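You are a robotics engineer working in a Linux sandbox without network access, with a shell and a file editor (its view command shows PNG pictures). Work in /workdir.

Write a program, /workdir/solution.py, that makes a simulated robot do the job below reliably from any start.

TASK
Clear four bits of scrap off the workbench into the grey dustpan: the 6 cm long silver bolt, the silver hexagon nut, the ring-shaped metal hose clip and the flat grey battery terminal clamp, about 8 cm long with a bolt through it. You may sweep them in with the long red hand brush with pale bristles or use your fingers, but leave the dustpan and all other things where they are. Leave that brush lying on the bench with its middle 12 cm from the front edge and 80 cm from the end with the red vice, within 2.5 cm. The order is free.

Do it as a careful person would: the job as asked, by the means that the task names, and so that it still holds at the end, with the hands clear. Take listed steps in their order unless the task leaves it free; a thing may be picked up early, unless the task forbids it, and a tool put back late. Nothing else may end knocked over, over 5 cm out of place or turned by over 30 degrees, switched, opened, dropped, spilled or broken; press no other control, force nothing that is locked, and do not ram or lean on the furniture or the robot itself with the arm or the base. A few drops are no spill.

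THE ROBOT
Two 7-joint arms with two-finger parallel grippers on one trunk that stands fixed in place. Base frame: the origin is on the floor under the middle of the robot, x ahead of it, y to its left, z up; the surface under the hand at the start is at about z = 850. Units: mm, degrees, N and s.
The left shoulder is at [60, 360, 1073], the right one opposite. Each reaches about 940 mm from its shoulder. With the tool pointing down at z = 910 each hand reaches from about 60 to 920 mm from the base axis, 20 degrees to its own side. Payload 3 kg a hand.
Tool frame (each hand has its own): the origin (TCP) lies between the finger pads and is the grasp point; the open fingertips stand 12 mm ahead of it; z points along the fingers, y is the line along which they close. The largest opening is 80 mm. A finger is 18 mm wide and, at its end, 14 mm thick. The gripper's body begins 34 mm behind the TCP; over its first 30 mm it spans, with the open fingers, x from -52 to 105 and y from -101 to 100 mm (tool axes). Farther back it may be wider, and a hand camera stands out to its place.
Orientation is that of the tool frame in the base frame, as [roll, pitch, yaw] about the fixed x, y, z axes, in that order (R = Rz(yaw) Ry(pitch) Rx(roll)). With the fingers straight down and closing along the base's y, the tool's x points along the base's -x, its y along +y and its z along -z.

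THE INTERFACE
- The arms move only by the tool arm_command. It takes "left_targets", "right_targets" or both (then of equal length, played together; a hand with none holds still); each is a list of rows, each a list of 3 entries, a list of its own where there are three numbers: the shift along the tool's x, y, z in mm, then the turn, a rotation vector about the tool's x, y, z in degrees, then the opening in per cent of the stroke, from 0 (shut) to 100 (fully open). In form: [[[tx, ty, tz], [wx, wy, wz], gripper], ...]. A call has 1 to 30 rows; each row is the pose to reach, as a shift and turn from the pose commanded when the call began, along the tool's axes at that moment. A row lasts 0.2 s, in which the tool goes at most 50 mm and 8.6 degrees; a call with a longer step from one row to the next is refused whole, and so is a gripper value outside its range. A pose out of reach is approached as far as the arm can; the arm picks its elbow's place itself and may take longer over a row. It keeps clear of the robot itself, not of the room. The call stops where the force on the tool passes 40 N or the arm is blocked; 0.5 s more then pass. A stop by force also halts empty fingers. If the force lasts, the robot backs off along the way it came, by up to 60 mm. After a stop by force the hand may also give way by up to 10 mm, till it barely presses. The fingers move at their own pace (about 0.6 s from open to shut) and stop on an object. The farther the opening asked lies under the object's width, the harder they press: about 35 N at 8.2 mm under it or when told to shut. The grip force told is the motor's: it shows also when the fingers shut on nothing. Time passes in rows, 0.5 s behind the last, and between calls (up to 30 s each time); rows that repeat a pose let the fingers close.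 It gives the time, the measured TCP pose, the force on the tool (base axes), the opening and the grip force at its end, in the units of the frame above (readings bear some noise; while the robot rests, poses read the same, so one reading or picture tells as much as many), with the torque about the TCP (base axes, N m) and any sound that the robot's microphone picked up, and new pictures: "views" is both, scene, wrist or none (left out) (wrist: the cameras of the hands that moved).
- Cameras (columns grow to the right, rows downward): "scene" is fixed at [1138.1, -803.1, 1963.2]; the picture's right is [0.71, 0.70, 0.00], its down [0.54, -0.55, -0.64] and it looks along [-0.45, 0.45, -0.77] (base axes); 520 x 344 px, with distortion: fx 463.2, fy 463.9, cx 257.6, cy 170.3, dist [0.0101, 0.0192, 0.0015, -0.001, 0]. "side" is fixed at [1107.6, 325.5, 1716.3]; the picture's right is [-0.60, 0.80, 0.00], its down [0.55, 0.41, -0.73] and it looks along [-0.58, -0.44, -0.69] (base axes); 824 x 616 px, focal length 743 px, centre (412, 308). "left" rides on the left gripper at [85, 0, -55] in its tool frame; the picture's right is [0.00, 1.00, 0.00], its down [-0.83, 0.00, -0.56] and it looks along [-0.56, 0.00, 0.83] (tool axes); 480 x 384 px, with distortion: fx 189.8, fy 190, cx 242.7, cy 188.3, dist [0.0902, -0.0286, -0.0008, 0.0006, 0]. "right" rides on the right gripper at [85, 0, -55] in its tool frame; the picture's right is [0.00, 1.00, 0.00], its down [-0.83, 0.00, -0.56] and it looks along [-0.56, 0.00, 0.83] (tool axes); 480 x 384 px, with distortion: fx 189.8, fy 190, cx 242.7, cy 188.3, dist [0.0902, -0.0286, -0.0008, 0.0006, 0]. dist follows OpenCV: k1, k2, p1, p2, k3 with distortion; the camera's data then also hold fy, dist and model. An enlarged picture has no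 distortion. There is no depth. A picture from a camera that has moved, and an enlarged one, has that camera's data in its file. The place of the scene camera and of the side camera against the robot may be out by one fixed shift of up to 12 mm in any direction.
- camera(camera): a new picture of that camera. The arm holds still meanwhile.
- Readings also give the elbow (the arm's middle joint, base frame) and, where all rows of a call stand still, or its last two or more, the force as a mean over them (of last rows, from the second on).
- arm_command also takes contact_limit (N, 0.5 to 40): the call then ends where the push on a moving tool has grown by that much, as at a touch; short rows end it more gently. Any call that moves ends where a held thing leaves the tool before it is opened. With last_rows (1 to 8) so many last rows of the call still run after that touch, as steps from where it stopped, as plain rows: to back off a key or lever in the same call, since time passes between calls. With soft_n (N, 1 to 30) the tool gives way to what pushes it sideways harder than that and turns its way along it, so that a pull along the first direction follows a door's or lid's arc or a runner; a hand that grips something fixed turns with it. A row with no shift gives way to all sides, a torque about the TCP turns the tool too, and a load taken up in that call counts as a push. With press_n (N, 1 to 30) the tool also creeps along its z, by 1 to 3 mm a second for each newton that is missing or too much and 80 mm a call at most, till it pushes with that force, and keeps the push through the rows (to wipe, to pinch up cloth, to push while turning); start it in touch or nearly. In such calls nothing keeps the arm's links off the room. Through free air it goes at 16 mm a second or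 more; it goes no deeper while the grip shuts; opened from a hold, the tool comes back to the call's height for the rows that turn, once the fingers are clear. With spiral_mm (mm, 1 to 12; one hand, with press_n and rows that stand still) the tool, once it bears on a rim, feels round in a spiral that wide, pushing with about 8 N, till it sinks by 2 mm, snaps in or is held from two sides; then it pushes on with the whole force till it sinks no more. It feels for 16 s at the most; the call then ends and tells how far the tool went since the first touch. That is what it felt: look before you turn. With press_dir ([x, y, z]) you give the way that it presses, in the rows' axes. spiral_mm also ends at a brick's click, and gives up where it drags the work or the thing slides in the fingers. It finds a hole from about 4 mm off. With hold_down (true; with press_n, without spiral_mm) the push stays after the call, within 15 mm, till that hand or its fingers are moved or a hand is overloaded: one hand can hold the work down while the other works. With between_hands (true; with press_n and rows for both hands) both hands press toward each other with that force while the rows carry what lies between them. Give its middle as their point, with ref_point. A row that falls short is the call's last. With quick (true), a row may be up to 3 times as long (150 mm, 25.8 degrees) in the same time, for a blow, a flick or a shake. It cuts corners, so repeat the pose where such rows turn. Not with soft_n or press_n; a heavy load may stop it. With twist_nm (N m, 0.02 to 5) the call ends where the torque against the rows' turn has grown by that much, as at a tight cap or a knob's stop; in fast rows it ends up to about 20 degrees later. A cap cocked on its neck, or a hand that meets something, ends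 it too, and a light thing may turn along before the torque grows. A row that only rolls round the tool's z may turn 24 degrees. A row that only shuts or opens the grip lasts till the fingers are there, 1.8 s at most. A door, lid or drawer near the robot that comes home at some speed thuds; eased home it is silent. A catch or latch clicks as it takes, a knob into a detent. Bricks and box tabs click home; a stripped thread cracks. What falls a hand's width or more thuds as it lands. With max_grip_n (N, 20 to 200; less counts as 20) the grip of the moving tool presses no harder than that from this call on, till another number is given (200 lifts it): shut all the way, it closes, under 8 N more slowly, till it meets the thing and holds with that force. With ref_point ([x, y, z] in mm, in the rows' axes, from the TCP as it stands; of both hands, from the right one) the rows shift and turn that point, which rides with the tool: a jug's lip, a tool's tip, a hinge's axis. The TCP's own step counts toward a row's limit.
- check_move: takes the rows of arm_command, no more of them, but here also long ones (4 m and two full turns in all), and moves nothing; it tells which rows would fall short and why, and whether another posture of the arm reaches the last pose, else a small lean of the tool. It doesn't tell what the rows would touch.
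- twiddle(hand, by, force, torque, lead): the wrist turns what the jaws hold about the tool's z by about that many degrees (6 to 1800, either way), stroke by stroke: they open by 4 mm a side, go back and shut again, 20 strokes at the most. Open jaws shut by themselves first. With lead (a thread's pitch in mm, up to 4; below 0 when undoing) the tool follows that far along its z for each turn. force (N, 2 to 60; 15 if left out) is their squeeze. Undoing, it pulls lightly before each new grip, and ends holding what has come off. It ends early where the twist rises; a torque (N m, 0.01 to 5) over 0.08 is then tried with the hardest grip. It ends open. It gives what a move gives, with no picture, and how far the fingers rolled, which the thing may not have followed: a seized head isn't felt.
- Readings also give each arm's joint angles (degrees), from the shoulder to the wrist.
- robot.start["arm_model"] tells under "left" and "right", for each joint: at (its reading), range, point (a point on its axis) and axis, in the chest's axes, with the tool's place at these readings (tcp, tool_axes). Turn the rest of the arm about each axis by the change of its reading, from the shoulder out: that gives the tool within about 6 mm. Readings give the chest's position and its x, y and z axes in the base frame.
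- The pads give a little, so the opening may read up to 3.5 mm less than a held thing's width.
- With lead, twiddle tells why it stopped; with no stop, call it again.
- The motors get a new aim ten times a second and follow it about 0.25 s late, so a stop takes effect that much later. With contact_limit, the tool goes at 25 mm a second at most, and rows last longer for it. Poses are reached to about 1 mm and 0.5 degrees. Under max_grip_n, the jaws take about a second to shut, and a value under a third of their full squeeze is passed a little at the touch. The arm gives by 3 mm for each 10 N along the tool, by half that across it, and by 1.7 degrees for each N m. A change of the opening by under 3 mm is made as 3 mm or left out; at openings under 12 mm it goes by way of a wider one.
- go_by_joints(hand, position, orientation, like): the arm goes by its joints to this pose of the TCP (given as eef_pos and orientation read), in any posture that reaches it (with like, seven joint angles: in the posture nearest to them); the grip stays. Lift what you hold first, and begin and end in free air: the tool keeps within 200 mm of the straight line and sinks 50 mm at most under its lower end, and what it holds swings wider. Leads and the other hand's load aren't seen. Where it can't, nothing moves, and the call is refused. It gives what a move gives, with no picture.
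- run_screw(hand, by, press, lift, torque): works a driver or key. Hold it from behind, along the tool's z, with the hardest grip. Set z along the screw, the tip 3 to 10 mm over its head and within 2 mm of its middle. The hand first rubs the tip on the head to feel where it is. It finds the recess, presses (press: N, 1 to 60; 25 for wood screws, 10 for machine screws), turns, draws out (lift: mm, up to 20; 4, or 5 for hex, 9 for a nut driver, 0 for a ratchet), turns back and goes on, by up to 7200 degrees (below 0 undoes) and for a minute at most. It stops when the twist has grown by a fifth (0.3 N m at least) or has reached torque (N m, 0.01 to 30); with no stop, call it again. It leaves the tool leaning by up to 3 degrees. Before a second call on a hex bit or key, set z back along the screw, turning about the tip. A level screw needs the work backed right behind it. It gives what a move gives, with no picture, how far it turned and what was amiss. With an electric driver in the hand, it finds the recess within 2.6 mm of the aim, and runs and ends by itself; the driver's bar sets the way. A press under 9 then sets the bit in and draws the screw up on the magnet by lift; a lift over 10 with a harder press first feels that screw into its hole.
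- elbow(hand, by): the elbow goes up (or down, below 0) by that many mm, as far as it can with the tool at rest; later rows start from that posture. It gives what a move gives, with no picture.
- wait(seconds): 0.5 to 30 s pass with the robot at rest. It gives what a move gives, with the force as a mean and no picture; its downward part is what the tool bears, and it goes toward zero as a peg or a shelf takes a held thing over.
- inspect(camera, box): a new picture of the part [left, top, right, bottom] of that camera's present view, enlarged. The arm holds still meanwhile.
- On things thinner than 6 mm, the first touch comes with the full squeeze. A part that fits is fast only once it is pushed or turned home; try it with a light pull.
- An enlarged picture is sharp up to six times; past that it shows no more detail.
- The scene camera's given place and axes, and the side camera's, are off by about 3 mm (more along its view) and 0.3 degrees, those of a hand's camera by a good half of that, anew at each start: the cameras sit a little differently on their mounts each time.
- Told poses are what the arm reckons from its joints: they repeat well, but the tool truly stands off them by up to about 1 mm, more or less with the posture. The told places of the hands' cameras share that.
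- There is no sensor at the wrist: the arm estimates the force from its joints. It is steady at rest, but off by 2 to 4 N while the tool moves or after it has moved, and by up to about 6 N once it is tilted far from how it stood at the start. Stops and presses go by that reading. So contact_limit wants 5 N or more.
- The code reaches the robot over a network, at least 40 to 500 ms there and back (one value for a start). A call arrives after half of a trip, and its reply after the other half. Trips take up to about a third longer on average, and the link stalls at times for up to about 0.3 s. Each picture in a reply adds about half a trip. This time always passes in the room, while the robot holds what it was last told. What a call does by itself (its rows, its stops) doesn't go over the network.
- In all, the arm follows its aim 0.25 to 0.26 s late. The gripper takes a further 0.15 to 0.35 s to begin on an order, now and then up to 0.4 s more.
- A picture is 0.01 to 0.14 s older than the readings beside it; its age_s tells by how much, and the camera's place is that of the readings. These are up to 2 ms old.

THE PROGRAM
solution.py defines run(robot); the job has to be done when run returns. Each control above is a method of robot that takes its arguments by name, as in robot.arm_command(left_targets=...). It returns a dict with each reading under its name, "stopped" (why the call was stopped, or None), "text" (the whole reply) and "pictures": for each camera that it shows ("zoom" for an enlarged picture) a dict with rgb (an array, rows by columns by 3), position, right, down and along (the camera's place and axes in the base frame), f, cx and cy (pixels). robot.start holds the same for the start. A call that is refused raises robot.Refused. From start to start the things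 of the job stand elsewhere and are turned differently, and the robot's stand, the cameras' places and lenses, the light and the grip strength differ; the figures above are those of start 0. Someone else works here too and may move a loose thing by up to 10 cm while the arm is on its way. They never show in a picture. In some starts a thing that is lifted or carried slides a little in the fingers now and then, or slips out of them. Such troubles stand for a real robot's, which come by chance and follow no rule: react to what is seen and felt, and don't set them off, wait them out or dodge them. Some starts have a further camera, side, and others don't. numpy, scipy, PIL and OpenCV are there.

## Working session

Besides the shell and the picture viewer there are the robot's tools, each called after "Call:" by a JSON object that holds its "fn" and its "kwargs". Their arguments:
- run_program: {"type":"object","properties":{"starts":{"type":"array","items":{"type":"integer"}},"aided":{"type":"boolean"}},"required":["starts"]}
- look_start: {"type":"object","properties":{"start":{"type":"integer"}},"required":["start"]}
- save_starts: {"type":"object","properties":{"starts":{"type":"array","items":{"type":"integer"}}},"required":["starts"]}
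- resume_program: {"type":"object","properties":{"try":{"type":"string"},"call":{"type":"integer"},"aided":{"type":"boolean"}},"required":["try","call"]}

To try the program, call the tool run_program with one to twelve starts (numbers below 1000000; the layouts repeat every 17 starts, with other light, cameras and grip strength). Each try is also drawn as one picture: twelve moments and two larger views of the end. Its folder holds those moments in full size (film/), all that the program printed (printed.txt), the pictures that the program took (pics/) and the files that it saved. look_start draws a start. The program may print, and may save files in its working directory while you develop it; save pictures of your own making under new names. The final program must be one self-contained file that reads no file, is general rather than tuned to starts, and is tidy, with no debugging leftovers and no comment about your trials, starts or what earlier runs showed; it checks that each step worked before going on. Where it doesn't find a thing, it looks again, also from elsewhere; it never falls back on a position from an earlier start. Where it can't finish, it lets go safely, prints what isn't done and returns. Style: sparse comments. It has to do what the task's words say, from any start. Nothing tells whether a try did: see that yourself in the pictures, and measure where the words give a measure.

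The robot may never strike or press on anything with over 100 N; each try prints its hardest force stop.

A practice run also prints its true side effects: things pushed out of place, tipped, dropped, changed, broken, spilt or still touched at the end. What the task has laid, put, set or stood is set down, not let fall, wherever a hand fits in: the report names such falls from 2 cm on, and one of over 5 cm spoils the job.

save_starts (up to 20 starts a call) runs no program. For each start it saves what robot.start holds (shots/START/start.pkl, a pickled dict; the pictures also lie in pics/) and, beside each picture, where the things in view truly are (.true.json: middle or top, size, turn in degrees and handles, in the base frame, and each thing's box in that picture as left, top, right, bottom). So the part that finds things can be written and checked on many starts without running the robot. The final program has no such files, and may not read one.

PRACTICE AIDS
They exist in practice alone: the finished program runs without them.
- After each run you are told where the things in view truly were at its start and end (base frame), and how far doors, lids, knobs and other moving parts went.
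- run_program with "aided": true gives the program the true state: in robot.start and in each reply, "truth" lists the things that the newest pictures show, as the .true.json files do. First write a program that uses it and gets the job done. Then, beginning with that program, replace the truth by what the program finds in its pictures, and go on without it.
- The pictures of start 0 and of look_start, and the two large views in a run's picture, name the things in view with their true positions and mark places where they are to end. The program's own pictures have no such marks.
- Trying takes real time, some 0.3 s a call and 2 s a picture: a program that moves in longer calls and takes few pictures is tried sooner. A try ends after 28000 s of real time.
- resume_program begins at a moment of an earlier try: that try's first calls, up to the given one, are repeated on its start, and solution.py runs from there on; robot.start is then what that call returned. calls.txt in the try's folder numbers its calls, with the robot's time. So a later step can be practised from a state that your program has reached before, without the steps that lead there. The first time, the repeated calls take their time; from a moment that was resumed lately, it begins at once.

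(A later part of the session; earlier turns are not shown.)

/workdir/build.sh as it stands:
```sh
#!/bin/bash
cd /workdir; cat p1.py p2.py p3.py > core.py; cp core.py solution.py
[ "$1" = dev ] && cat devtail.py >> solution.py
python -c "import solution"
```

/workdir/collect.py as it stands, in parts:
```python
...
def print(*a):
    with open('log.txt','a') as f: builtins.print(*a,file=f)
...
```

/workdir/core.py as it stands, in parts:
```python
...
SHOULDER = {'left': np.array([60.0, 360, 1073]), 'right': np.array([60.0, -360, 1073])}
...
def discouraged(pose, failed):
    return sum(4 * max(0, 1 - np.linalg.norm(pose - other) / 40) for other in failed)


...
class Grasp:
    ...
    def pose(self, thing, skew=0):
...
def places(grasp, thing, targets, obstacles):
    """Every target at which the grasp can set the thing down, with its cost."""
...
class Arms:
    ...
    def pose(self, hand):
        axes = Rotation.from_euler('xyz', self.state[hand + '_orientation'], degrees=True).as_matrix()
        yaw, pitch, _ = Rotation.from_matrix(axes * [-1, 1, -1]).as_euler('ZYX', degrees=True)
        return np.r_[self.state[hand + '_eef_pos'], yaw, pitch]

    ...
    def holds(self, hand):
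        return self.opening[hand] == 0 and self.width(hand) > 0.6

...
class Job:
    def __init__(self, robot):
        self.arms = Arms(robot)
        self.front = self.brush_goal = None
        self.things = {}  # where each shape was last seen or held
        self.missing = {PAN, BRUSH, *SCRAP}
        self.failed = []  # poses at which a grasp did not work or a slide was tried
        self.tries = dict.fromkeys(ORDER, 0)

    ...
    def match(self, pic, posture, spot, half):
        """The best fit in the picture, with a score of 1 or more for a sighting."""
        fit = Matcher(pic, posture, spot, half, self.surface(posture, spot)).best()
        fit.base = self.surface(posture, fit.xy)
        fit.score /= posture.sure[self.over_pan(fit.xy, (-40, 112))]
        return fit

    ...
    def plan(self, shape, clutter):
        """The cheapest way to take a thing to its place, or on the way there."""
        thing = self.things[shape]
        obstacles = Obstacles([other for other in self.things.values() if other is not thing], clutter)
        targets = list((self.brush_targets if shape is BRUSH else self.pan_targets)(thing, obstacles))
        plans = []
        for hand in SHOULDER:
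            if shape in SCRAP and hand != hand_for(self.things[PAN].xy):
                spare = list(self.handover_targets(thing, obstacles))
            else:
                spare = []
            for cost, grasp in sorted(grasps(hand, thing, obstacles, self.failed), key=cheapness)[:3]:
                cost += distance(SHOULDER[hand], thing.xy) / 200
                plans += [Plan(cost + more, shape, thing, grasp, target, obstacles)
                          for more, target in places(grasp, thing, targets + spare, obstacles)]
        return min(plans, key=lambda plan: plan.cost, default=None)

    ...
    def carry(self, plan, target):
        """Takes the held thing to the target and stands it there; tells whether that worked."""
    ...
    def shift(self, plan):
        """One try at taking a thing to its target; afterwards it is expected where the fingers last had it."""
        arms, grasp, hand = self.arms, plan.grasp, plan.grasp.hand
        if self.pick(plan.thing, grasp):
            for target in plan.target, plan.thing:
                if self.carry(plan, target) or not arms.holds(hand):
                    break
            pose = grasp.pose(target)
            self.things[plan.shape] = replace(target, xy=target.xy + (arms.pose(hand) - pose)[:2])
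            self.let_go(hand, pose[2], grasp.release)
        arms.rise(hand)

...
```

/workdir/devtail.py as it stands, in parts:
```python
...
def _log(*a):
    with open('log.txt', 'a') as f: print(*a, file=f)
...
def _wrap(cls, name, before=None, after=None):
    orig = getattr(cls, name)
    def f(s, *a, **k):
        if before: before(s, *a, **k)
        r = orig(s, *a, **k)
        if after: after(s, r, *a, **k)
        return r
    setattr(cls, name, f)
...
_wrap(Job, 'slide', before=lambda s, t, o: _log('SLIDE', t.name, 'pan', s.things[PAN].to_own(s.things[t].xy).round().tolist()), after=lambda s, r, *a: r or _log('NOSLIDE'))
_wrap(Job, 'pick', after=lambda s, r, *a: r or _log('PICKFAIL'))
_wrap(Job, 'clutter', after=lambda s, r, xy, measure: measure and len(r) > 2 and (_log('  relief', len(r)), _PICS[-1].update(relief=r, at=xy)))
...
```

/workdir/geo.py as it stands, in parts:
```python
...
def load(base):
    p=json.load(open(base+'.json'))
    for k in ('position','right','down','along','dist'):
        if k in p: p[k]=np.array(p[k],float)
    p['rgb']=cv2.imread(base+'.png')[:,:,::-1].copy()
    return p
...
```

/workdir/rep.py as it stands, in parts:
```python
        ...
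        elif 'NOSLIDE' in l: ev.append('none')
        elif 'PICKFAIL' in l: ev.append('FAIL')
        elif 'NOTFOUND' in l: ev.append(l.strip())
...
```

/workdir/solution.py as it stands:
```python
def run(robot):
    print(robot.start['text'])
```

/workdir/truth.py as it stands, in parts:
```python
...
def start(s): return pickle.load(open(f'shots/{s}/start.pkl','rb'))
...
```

```bash
cd /workdir && ./build.sh && python3 - <<'E'
import pickle,glob,numpy as np,re
f=sorted(glob.glob('shots/*/start.pkl'))
s=pickle.load(open(f[0],'rb'))
for h in ('left','right'):
    m=s['arm_model'][h]
    print(h, m.keys() if isinstance(m,dict) else type(m))
    for j in m['joints']: print('  ',j)
for p in f[:12]:
    s=pickle.load(open(p,'rb'))
    out=[]
    for h,sy in (('left',360),('right',-360)):
        x,y,z=s[h+'_eef_pos']; yaw=(s[h+'_orientation'][2]+360)%360-180
        out.append((h,round(yaw-np.degrees(np.arctan2(y-sy,x-60)),1),s[h+'_joint angles'][6]))
    print(out)
# relative yaw reached in logged runs
R={'l':[],'r':[]}
for lg in glob.glob('runs/0*/log.txt'):
    for l in open(lg):
        m=re.match(r'\s+\S+ ([lr]) \d+ g? +\[(-?\d+), (-?\d+), (-?\d+)\] \[(-?\d+), (-?\d+), (-?\d+)\]',l)
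        if m:
            x,y,z,r,p,yw=map(int,m.groups()[1:]); yaw=(yw+360)%360-180
            R[m[1]].append((yaw-np.degrees(np.arctan2(y-(360 if m[1]=='l' else -360),x-60)),yaw,p,x,y,lg[5:-8]))
for h in R:
    R[h].sort(); print(h,len(R[h]),'min',R[h][0])
    seen=set()
    for r in R[h][::-1]:
        if r[-1] not in seen and len(seen)<8: seen.add(r[-1]); print('   ',round(r[0]),r[1:])
E
grep -n "def reaches" -A6 p2.py; grep -n "def places" -A11 p2.py
```

```text
left dict_keys(['at', 'range', 'point', 'axis', 'slides', 'tcp', 'tool_axes'])
30:def reaches(hand, pose):
31-    along = tool_axes(pose)[:, 2]
32-    wrist = pose[:3] - 207 * along - SHOULDER[hand]
33-    depth = wrist @ along
34-    return abs(pose[3]) <= 110 and np.hypot(np.linalg.norm(wrist - depth * along) - 88, depth) < 700
35-
36-
154:def places(grasp, thing, targets, obstacles):
155-    """Every target at which the grasp can set the thing down, with its cost."""
156-    hand = hand_points(grasp.release)
157-    start = grasp.pose(thing)
158-    for cost, target in targets:
159-        pose = grasp.pose(target)
160-        if reaches(grasp.hand, pose) and reaches(grasp.hand, raised(pose, HOVER)):
161-            cost += crowding(obstacles.clearance(carried(hand, pose)), 12) + abs(pose[3] - start[3]) / 120
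162-            yield cost, target
163-
164-
165-def presses(hand, thing, shift, obstacles, failed):Traceback (most recent call last):
  File "<stdin>", line 7, in <module>
KeyError: 'joints'
```

```bash
cd /workdir && python3 - <<'E'
import pickle,glob,numpy as np,re
f=sorted(glob.glob('shots/*/start.pkl'))
s=pickle.load(open(f[0],'rb'))
for h in ('left','right'):
    m=s['arm_model'][h]
    print(h, m['range'], m['at'], m['axis'][6])
for p in f[:6]:
    s=pickle.load(open(p,'rb'))
    out=[]
    for h,sy in (('left',360),('right',-360)):
        x,y,z=s[h+'_eef_pos']; yaw=(s[h+'_orientation'][2]+360)%360-180
        out.append((h,round(yaw-np.degrees(np.arctan2(y-sy,x-60))),s[h+'_joint angles'][6]))
    print(out)
R={'l':[],'r':[]}
for lg in glob.glob('runs/0*/log.txt'):
    for l in open(lg):
        m=re.match(r'\s+\S+ ([lr]) \d+ g? +\[(-?\d+), (-?\d+), (-?\d+)\] \[(-?\d+), (-?\d+), (-?\d+)\]',l)
        if m:
            x,y,z,r,p,yw=map(int,m.groups()[1:]); yaw=(yw+360)%360-180
            R[m[1]].append((round(yaw-np.degrees(np.arctan2(y-(360 if m[1]=='l' else -360),x-60))),yaw,p,x,y,lg[5:-8]))
for h in R:
    R[h].sort(); print(h,len(R[h]))
    for seq in (R[h][::-1],R[h]):
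        seen=set()
        for r in seq:
            if r[-1] not in seen and len(seen)<6: seen.add(r[-1]); print('   ',r)
        print()
E
```

```text
left [[-164.0, 164.0], [-99.0, 99.0], [-164.0, 164.0], [6.0, 174.0], [-164.0, 164.0], [-33.0, 179.0], [-209.0, 119.0]] [21.93, 13.35, 6.03, 80.33, -1.41, 86.41, 27.9] [0.0001, -0.0003, 1.0]
right [[-164.0, 164.0], [-99.0, 99.0], [-164.0, 164.0], [6.0, 174.0], [-164.0, 164.0], [-33.0, 179.0], [-209.0, 119.0]] [0.24, -13.42, -1.47, 111.33, -0.37, 82.05, -1.15] [0.0006, -0.0005, -1.0]
[('left', 27, 27.9), ('right', 1, -1.2)]
[('left', 17, 16.9), ('right', -9, 7.3)]
[('left', 17, 17.0), ('right', -8, 7.6)]
[('left', 14, 14.2), ('right', -9, 7.3)]
[('left', 20, 19.7), ('right', -14, 12.6)]
[('left', 16, 16.5), ('right', -16, 14.5)]
l 3444
    (142, 90, 0, 482, -182, '014_start8')
    (142, 90, 0, 481, -181, '011_start8')
    (137, 82, 0, 483, -240, '016_start4')
    (132, 82, 0, 485, -144, '013_start8')
    (127, 75, 0, 527, -238, '012_start6')
    (126, 90, 0, 531, 23, '024_start96677')

    (-87, -90, 0, 650, 332, '012_start13')
    (-85, -90, 0, 636, 310, '013_start8')
    (-85, -90, 0, 636, 311, '009_start8')
    (-84, -88, -30, 533, 326, '011_start8')
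    (-83, -90, 0, 472, 308, '024_start85565')
    (-83, -90, 0, 580, 295, '023_start2012')

r 7179
    (111, 108, 15, 537, -382, '009_start9')
    (110, 109, -15, 620, -368, '011_start12')
    (108, 107, 0, 477, -364, '023_start2017')
    (106, 102, 15, 669, -404, '013_start14')
    (101, 102, 0, 636, -345, '024_start2018')
    (101, 102, 0, 636, -350, '017_start12')

    (-148, -96, -15, 462, 162, '024_start2022')
    (-140, -94, 0, 534, 123, '012_start4')
    (-124, -74, 0, 447, 101, '015_start3')
    (-120, -82, 0, 584, 49, '024_start85565')
    (-117, -105, 0, 524, -258, '023_start2008')
    (-115, -105, -15, 777, -235, '012_start13')
```

```bash
cd /workdir && python3 - <<'E'
def sub(f,a,b):
    s=open(f).read(); assert s.count(a)==1,(f,a,s.count(a)); open(f,'w').write(s.replace(a,b))
sub('p2.py',"""    return abs(pose[3]) <= 110 and np.hypot(np.linalg.norm(wrist - depth * along) - 88, depth) < 700
""","""    stretch = np.hypot(np.linalg.norm(wrist - depth * along) - 88, depth)
    last_joint = np.sign(SHOULDER[hand][1]) * (pose[3] - np.degrees(np.arctan2(wrist[1], wrist[0])))
    return abs(pose[3]) <= 110 and last_joint < 119 and stretch < 700
""")
sub('p2.py',"def places(grasp, thing, targets, obstacles):","def places(grasp, thing, targets, obstacles, failed):")
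sub('p2.py',"""abs(pose[3] - start[3]) / 120
            yield cost, target""","""abs(pose[3] - start[3]) / 120
            yield cost + discouraged(pose, failed), target""")
sub('p3.py',"places(grasp, thing, targets + spare, obstacles)]","places(grasp, thing, targets + spare, obstacles, self.failed)]")
sub('p3.py',"""                if self.carry(plan, target) or not arms.holds(hand):
                    break
""","""                if self.carry(plan, target) or not arms.holds(hand):
                    break
                self.failed += [grasp.pose(plan.thing), grasp.pose(target)]
""")
sub('p3.py',"# poses at which a grasp did not work or a slide was tried","# poses at which a grasp or a carry did not work, or a slide was tried")
sub('devtail.py',"_wrap(Job, 'pick',","_wrap(Job, 'carry', after=lambda s, r, p, t: r or not s.arms.holds(p.grasp.hand) or _log('CARRYFAIL'))\n_wrap(Job, 'pick',")
sub('rep.py',"        elif 'PICKFAIL'","        elif 'CARRYFAIL' in l: ev.append('CARRYFAIL')\n        elif 'PICKFAIL'")
E
./build.sh dev && diff core.py old/final_v1.py; awk 'length>120' core.py | wc -l
```

```text
357,359c357
<     stretch = np.hypot(np.linalg.norm(wrist - depth * along) - 88, depth)
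<     last_joint = np.sign(SHOULDER[hand][1]) * (pose[3] - np.degrees(np.arctan2(wrist[1], wrist[0])))
<     return abs(pose[3]) <= 110 and last_joint < 119 and stretch < 700
---
>     return abs(pose[3]) <= 110 and np.hypot(np.linalg.norm(wrist - depth * along) - 88, depth) < 700
479c477
< def places(grasp, thing, targets, obstacles, failed):
---
> def places(grasp, thing, targets, obstacles):
487c485
<             yield cost + discouraged(pose, failed), target
---
>             yield cost, target
646c644
<         self.failed = []  # poses at which a grasp or a carry did not work, or a slide was tried
---
>         self.failed = []  # poses at which a grasp did not work or a slide was tried
794c792
<                           for more, target in places(grasp, thing, targets + spare, obstacles, self.failed)]
---
>                           for more, target in places(grasp, thing, targets + spare, obstacles)]
858d855
<                 self.failed += [grasp.pose(plan.thing), grasp.pose(target)]
0
```

Call:
{"fn": "run_program", "kwargs": {"starts": [600002,2022,96677,8], "aided": true}}

```text
start 600002: the program ran to its end; ended at 580 s after 165 calls; force stops 0; side effects: none; picture: runs/033_start600002/film.png
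truly, at the start (base frame, mm): bolt middle [446.0, 122.0, 859.0], turned -10.0 degrees; dustpan top [560.0, -250.0, 855.0], turned -90.0 degrees; nut middle [584.0, 47.0, 854.0], turned 158.0 degrees; hose clip middle [532.0, 120.0, 856.0], turned 13.0 degrees; battery terminal clamp middle [782.0, -258.0, 859.0], turned -98.0 degrees; hand brush middle [472.0, 347.0, 889.0], turned -90.0 degrees; cover bolt middle [720.0, 186.0, 884.0], turned -90.0 degrees; round cream release button middle [824.0, -236.0, 900.0], slid to -0.0 (shut 0.0, open 4.0); dustpan middle [560.0, -212.0, 882.0], turned -90.0 degrees; terminal clamp bolt middle [781.0, -238.0, 861.0], turned to -0.0 degrees (shut 0.0, open 720.0); plastic tag middle [731.0, -119.0, 851.0], turned -90.0 degrees; small washer middle [724.0, 310.0, 853.0], turned -90.0 degrees; red box flap middle [777.0, -240.0, 851.0], turned -90.0 degrees; pressure plate middle [836.0, -61.0, 894.0], turned -90.0 degrees; plastic tag middle [730.0, 115.0, 851.0], turned -90.0 degrees; cover bolt middle [809.0, 275.0, 884.0], turned -90.0 degrees
truly, at the end (base frame, mm): bolt middle [594.0, -202.0, 860.0], turned 63.0 degrees; dustpan top [560.0, -250.0, 855.0], turned -90.0 degrees; nut middle [557.0, -292.0, 858.0], turned 165.0 degrees; hose clip middle [619.0, -277.0, 860.0], turned -14.0 degrees; battery terminal clamp middle [493.0, -258.0, 860.0], turned -82.0 degrees; hand brush middle [528.0, 167.0, 889.0], turned -90.0 degrees; spare purple pack release button middle [753.0, -502.0, 892.0], slid to -0.0 (shut 0.0, open 3.0); parts scale tare button middle [739.0, 570.0, 869.0], slid to -0.0 (shut 0.0, open 2.0)
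truly, parts that move: round cream release button slides from 0 (shut) to 4 (open) mm: -0 at the start, -0 to -0 on the way, -0 at the end; terminal clamp bolt turns from 0 (shut) to 720 (open) degrees: -0 at the start, -0 to -0 on the way, 0 at the end; black card end turns from 0 (shut) to 150 (open) degrees: 0 at the start, 0 to 0 on the way, 0 at the end; purple battery pack release button slides from 0 (shut) to 3 (open) mm: -0 at the start, -0 to -0 on the way, -0 at the end; parts scale tare button slides from 0 (shut) to 2 (open) mm: -0 at the start, -0 to -0 on the way, -0 at the end; vice jaw slides from 0 (shut) to 80 (open) mm: 0 at the start, 0 to 0 on the way, 0 at the end; vice screw bar turns from 0 (shut) to 200 (open) degrees: 0 at the start, 0 to 0 on the way, 0 at the end; spare purple pack release button slides from 0 (shut) to 3 (open) mm: -0 at the start, -0 to -0 on the way, -0 at the end
Done: the scrap is in the dustpan and the brush is at its place.

start 2022: the program ran to its end; ended at 553 s after 173 calls; force stops 0; side effects: none; picture: runs/033_start2022/film.png
truly, at the start (base frame, mm): bolt middle [586.0, -10.0, 859.0], turned -125.0 degrees; dustpan top [560.0, -300.0, 855.0], turned -90.0 degrees; nut middle [546.0, 47.0, 854.0], turned -134.0 degrees; hose clip middle [462.0, 165.0, 856.0], turned -155.0 degrees; battery terminal clamp middle [782.0, -308.0, 859.0], turned -98.0 degrees; hand brush middle [526.0, 319.0, 889.0], turned -90.0 degrees; workbench top top [930.0, -70.0, 850.0], turned -90.0 degrees; dustpan middle [560.0, -262.0, 882.0], turned -90.0 degrees; plastic tag middle [731.0, -169.0, 851.0], turned -90.0 degrees; cover bolt middle [720.0, 136.0, 884.0], turned -90.0 degrees;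 small washer middle [724.0, 260.0, 853.0], turned -90.0 degrees; cover bolt middle [753.0, 16.0, 884.0], turned -90.0 degrees; terminal clamp bolt middle [781.0, -288.0, 861.0], turned to -0.0 degrees (shut 0.0, open 720.0); round cream release button middle [824.0, -286.0, 900.0], slid to -0.0 (shut 0.0, open 4.0); pressure plate middle [836.0, -111.0, 894.0], turned -90.0 degrees; red box flap middle [777.0, -290.0, 851.0], turned -90.0 degrees
truly, at the end (base frame, mm): bolt middle [642.0, -324.0, 863.0], turned 89.0 degrees; dustpan top [560.0, -300.0, 855.0], turned -90.0 degrees; nut middle [608.0, -325.0, 858.0], turned -120.0 degrees; hose clip middle [560.0, -322.0, 860.0], turned 165.0 degrees; battery terminal clamp middle [496.0, -310.0, 860.0], turned -76.0 degrees; hand brush middle [529.0, 120.0, 889.0], turned -90.0 degrees; workbench top top [930.0, -70.0, 850.0], turned -90.0 degrees; vice jaw middle [420.0, 810.0, 920.0], slid to 0.0 (shut 0.0, open 80.0); terminal clamp bolt middle [488.0, -292.0, 862.0], turned to -0.0 degrees (shut 0.0, open 720.0); dustpan middle [560.0, -262.0, 882.0], turned -90.0 degrees; spare purple pack release button middle [753.0, -552.0, 892.0], slid to -0.0 (shut 0.0, open 3.0); parts scale tare button middle [739.0, 520.0, 869.0], slid to -0.0 (shut 0.0, open 2.0); vice screw bar middle [345.0, 810.0, 896.0], turned to 0.0 degrees (shut 0.0, open 200.0)
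truly, parts that move: terminal clamp bolt turns from 0 (shut) to 720 (open) degrees: -0 at the start, -0 to -0 on the way, -0 at the end; round cream release button slides from 0 (shut) to 4 (open) mm: -0 at the start, -0 to -0 on the way, -0 at the end; black card end turns from 0 (shut) to 150 (open) degrees: 0 at the start, 0 to 0 on the way, 0 at the end; purple battery pack release button slides from 0 (shut) to 3 (open) mm: -0 at the start, -0 to -0 on the way, -0 at the end; vice jaw slides from 0 (shut) to 80 (open) mm: 0 at the start, 0 to 0 on the way, 0 at the end; parts scale tare button slides from 0 (shut) to 2 (open) mm: -0 at the start, -0 to -0 on the way, -0 at the end; vice screw bar turns from 0 (shut) to 200 (open) degrees: 0 at the start, 0 to 0 on the way, 0 at the end; spare purple pack release button slides from 0 (shut) to 3 (open) mm: -0 at the start, -0 to -0 on the way, -0 at the end
Done: the scrap is in the dustpan and the brush is at its place.

start 96677: the program ran to its end; ended at 496 s after 177 calls; force stops 0; side effects: none; picture: runs/033_start96677/film.png
truly, at the start (base frame, mm): bolt middle [455.0, -34.0, 859.0], turned 133.0 degrees; dustpan top [522.0, -390.0, 855.0], turned -95.0 degrees; nut middle [621.0, -144.0, 854.0], turned -57.0 degrees; hose clip middle [495.0, 178.0, 856.0], turned -53.0 degrees; battery terminal clamp middle [782.0, -358.0, 859.0], turned -98.0 degrees; hand brush middle [672.0, 288.0, 889.0], turned -90.0 degrees; workbench top top [930.0, -120.0, 850.0], turned -90.0 degrees; small washer middle [724.0, 210.0, 853.0], turned -90.0 degrees; cover bolt middle [720.0, 86.0, 884.0], turned -90.0 degrees; black card end middle [765.0, 218.0, 853.0], turned to 0.0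 degrees (shut 0.0, open 150.0); purple battery pack release button middle [823.0, 266.0, 895.0], slid to -0.0 (shut 0.0, open 3.0); dustpan middle [525.0, -352.0, 882.0], turned -95.0 degrees; cover bolt middle [809.0, 175.0, 884.0], turned -90.0 degrees; flattened wiper sleeve middle [831.0, 216.0, 853.0], turned -90.0 degrees; parts scale tare button middle [739.0, 470.0, 869.0], slid to -0.0 (shut 0.0, open 2.0); purple battery pack middle [869.0, 256.0, 878.0], turned -102.0 degrees
truly, at the end (base frame, mm): bolt middle [597.0, -428.0, 863.0], turned 83.0 degrees; dustpan top [522.0, -390.0, 855.0], turned -95.0 degrees; nut middle [586.0, -372.0, 858.0], turned 10.0 degrees; hose clip middle [528.0, -425.0, 860.0], turned -52.0 degrees; battery terminal clamp middle [457.0, -397.0, 860.0], turned -83.0 degrees; hand brush middle [530.0, 66.0, 889.0], turned -90.0 degrees; workbench top top [930.0, -120.0, 850.0], turned -90.0 degrees; terminal clamp bolt middle [450.0, -378.0, 862.0], turned to -0.0 degrees (shut 0.0, open 720.0); dustpan middle [525.0, -352.0, 882.0], turned -95.0 degrees; vice jaw middle [420.0, 760.0, 920.0], slid to 0.0 (shut 0.0, open 80.0); vice screw bar middle [345.0, 760.0, 896.0], turned to 0.0 degrees (shut 0.0, open 200.0); spare purple pack release button middle [753.0, -602.0, 892.0], slid to -0.0 (shut 0.0, open 3.0); parts scale tare button middle [739.0, 470.0, 869.0], slid to -0.0 (shut 0.0, open 2.0)
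truly, parts that move: black card end turns from 0 (shut) to 150 (open) degrees: 0 at the start, 0 to 0 on the way, 0 at the end; purple battery pack release button slides from 0 (shut) to 3 (open) mm: -0 at the start, -0 to -0 on the way, -0 at the end; parts scale tare button slides from 0 (shut) to 2 (open) mm: -0 at the start, -0 to -0 on the way, -0 at the end; vice jaw slides from 0 (shut) to 80 (open) mm: 0 at the start, 0 to 0 on the way, 0 at the end; spare purple pack release button slides from 0 (shut) to 3 (open) mm: -0 at the start, -0 to -0 on the way, -0 at the end; vice screw bar turns from 0 (shut) to 200 (open) degrees: 0 at the start, 0 to 0 on the way, 0 at the end; round cream release button slides from 0 (shut) to 4 (open) mm: -0 at the start, -0 to -0 on the way, -0 at the end; terminal clamp bolt turns from 0 (shut) to 720 (open) degrees: -0 at the start, -0 to -0 on the way, -0 at the end
Done: the scrap is in the dustpan and the brush is at its place.

start 8: the program ran to its end; ended at 494 s after 151 calls; force stops 0; side effects: none; picture: runs/033_start8/film.png
truly, at the start (base frame, mm): bolt middle [535.0, 69.0, 859.0], turned -134.0 degrees; dustpan top [563.0, -212.0, 855.0], turned 90.0 degrees; nut middle [551.0, 147.0, 854.0], turned 173.0 degrees; hose clip middle [570.0, -27.0, 856.0], turned 65.0 degrees; battery terminal clamp middle [782.0, -258.0, 859.0], turned -98.0 degrees; hand brush middle [638.0, 351.0, 889.0], turned -90.0 degrees; dustpan middle [563.0, -250.0, 882.0], turned 90.0 degrees; cover bolt middle [720.0, 186.0, 884.0], turned -90.0 degrees; small washer middle [724.0, 310.0, 853.0], turned -90.0 degrees; plastic tag middle [731.0, -119.0, 851.0], turned -90.0 degrees; round cream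 release button middle [824.0, -236.0, 900.0], slid to -0.0 (shut 0.0, open 4.0); black card end middle [765.0, 318.0, 853.0], turned to 0.0 degrees (shut 0.0, open 150.0); terminal clamp bolt middle [781.0, -238.0, 861.0], turned to -0.0 degrees (shut 0.0, open 720.0); cover bolt middle [809.0, 275.0, 884.0], turned -90.0 degrees; red box flap middle [777.0, -240.0, 851.0], turned -90.0 degrees; pressure plate middle [836.0, -61.0, 894.0], turned -90.0 degrees
truly, at the end (base frame, mm): bolt middle [641.0, -186.0, 863.0], turned -91.0 degrees; dustpan top [563.0, -212.0, 855.0], turned 90.0 degrees; nut middle [609.0, -243.0, 857.0], turned 105.0 degrees; hose clip middle [582.0, -184.0, 860.0], turned 140.0 degrees; battery terminal clamp middle [497.0, -202.0, 860.0], turned -92.0 degrees; hand brush middle [529.0, 166.0, 889.0], turned -90.0 degrees; spare purple pack release button middle [753.0, -502.0, 892.0], slid to -0.0 (shut 0.0, open 3.0); parts scale tare button middle [739.0, 570.0, 869.0], slid to -0.0 (shut 0.0, open 2.0)
truly, parts that move: round cream release button slides from 0 (shut) to 4 (open) mm: -0 at the start, -0 to -0 on the way, -0 at the end; black card end turns from 0 (shut) to 150 (open) degrees: 0 at the start, 0 to 0 on the way, 0 at the end; terminal clamp bolt turns from 0 (shut) to 720 (open) degrees: -0 at the start, -0 to -0 on the way, 0 at the end; purple battery pack release button slides from 0 (shut) to 3 (open) mm: -0 at the start, -0 to -0 on the way, -0 at the end; spare purple pack release button slides from 0 (shut) to 3 (open) mm: -0 at the start, -0 to -0 on the way, -0 at the end; parts scale tare button slides from 0 (shut) to 2 (open) mm: -0 at the start, -0 to -0 on the way, -0 at the end; vice jaw slides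 from 0 (shut) to 80 (open) mm: 0 at the start, 0 to 0 on the way, 0 at the end; vice screw bar turns from 0 (shut) to 200 (open) degrees: 0 at the start, 0 to 0 on the way, 0 at the end
Done: the scrap is in the dustpan and the brush is at its place.
```

```bash
cd /workdir && python3 rep.py 033; cat > rollchk.py <<'E'
import glob,re,sys,numpy as np
for lg in sorted(glob.glob(f'runs/{sys.argv[1]}_*/log.txt')):
    R=[]
    for l in open(lg):
        m=re.match(r'\s+\S+ ([lr]) \d+ g? +\[(-?\d+), (-?\d+), (-?\d+)\] \[(-?\d+), (-?\d+), (-?\d+)\]',l)
        if m:
            x,y,z,r,p,yw=map(int,m.groups()[1:]); yaw=(yw+360)%360-180; s=1 if m[1]=='l' else -1
            R.append(round(s*(yaw-np.degrees(np.arctan2(y-360*s,x-60)))))
    print(lg[5:-8],min(R),max(R),end='; ')
E
python3 rollchk.py 033; echo; grep -A16 "SHIFT bolt" runs/033_start600002/log.txt | grep "SHIFT\|TRUTH\|STOP" | cut -c1-210
```

```text
8 looks 44 clamp/r:12 bolt/r:5 clip/r:8 FAIL clip/l:8 nut/l:8p-15 brush/l:4 cpu 173
2022 looks 53 clamp/r:7p15 bolt/r:8 nut/r:6 FAIL nut/r:6 clip/r:13p-15 brush/l:3 cpu 186
96677 looks 60 clamp/r:8p15 bolt/r:4 clip/r:8 nut/r:8p-15 brush/l:4 cpu 193
600002 looks 47 clamp/r:7p15 bolt/r:9 slip bolt/r:4 slip bolt/r:7 slip clip/r:7 nut/r:8 brush/l:3 cpu 215
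033_start2022 -80 107; 033_start600002 -77 117; 033_start8 -85 115; 033_start96677 -79 103; 
SHIFT bolt cost 8.9 right (-6, 0) 90 pitch 0 h 1.5 skew 20 [440.0, 121.0, 864.0, 11.0, 0.0] -> pan [64.0, 80.0] [635.0, -282.0, 867.0, 90.0, 0.0]
      TRUTH bolt [446.0, 122.0, 850.0, -10.0, 867.0] -> [447.0, 120.0, 850.0, 10.0, 867.0] tilt 0
      TRUTH bolt [447.0, 120.0, 850.0, 10.0, 867.0] -> [446.0, 121.0, 867.0, 10.0, 884.0] tilt 1
      TRUTH bolt [446.0, 121.0, 867.0, 10.0, 884.0] -> [494.0, 78.0, 841.0, 53.0, 872.0] tilt 119
    237.9 r 24  [502, 84, 892] [180, 0, -167] w 0.0 18.2 F [-0.9, 0.9, 0.2] STOP stopped in row 4 (right hand): the held thing left the tool; the commanded pose is now the measured one 
SHIFT bolt cost 4.5 right (-6, 0) 90 pitch 0 h 1.5 skew 0 [492.0, 70.0, 864.0, 51.0, 0.0] -> pan [64.0, 80.0] [635.0, -282.0, 867.0, 90.0, 0.0]
      TRUTH bolt [496.0, 77.0, 841.0, 55.0, 872.0] -> [497.0, 77.0, 857.0, 55.0, 889.0] tilt 122
      TRUTH bolt [497.0, 77.0, 857.0, 55.0, 889.0] -> [529.0, 75.0, 843.0, 46.0, 868.0] tilt 172
    298.0 r 24  [566, 60, 892] [-180, 0, -128] w 0.0 16.9 F [-0.1, -0.4, -0.2] STOP stopped in row 4 (right hand): the held thing left the tool; the commanded pose is now the measured one 
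SHIFT bolt cost 7.1 right (-6, 0) 90 pitch 0 h 1.5 skew 0 [526.0, 69.0, 864.0, 46.0, 0.0] -> pan [64.0, 80.0] [635.0, -283.0, 867.0, 90.0, 0.0]
      TRUTH bolt [529.0, 75.0, 843.0, 46.0, 868.0] -> [532.0, 74.0, 842.0, 47.0, 868.0] tilt 172
      TRUTH bolt [532.0, 74.0, 842.0, 47.0, 868.0] -> [531.0, 74.0, 860.0, 47.0, 885.0] tilt 172
      TRUTH bolt [531.0, 74.0, 860.0, 47.0, 885.0] -> [594.0, -202.0, 844.0, 63.0, 875.0] tilt 120
    360.1 r 21  [635, -261, 926] [-180, 0, -93] w 0.0 18.2 F [0.4, 0.2, 1.0] STOP stopped in row 20 (right hand): the held thing left the tool; the commanded pose is now the measured one 
```

```bash
cd /workdir && ./build.sh && cp solution.py old/final_v2.py && grep -cE "open\(|pickle|truth|np\.load|imread" solution.py; wc -l solution.py
```

```text
0
934 solution.py
```

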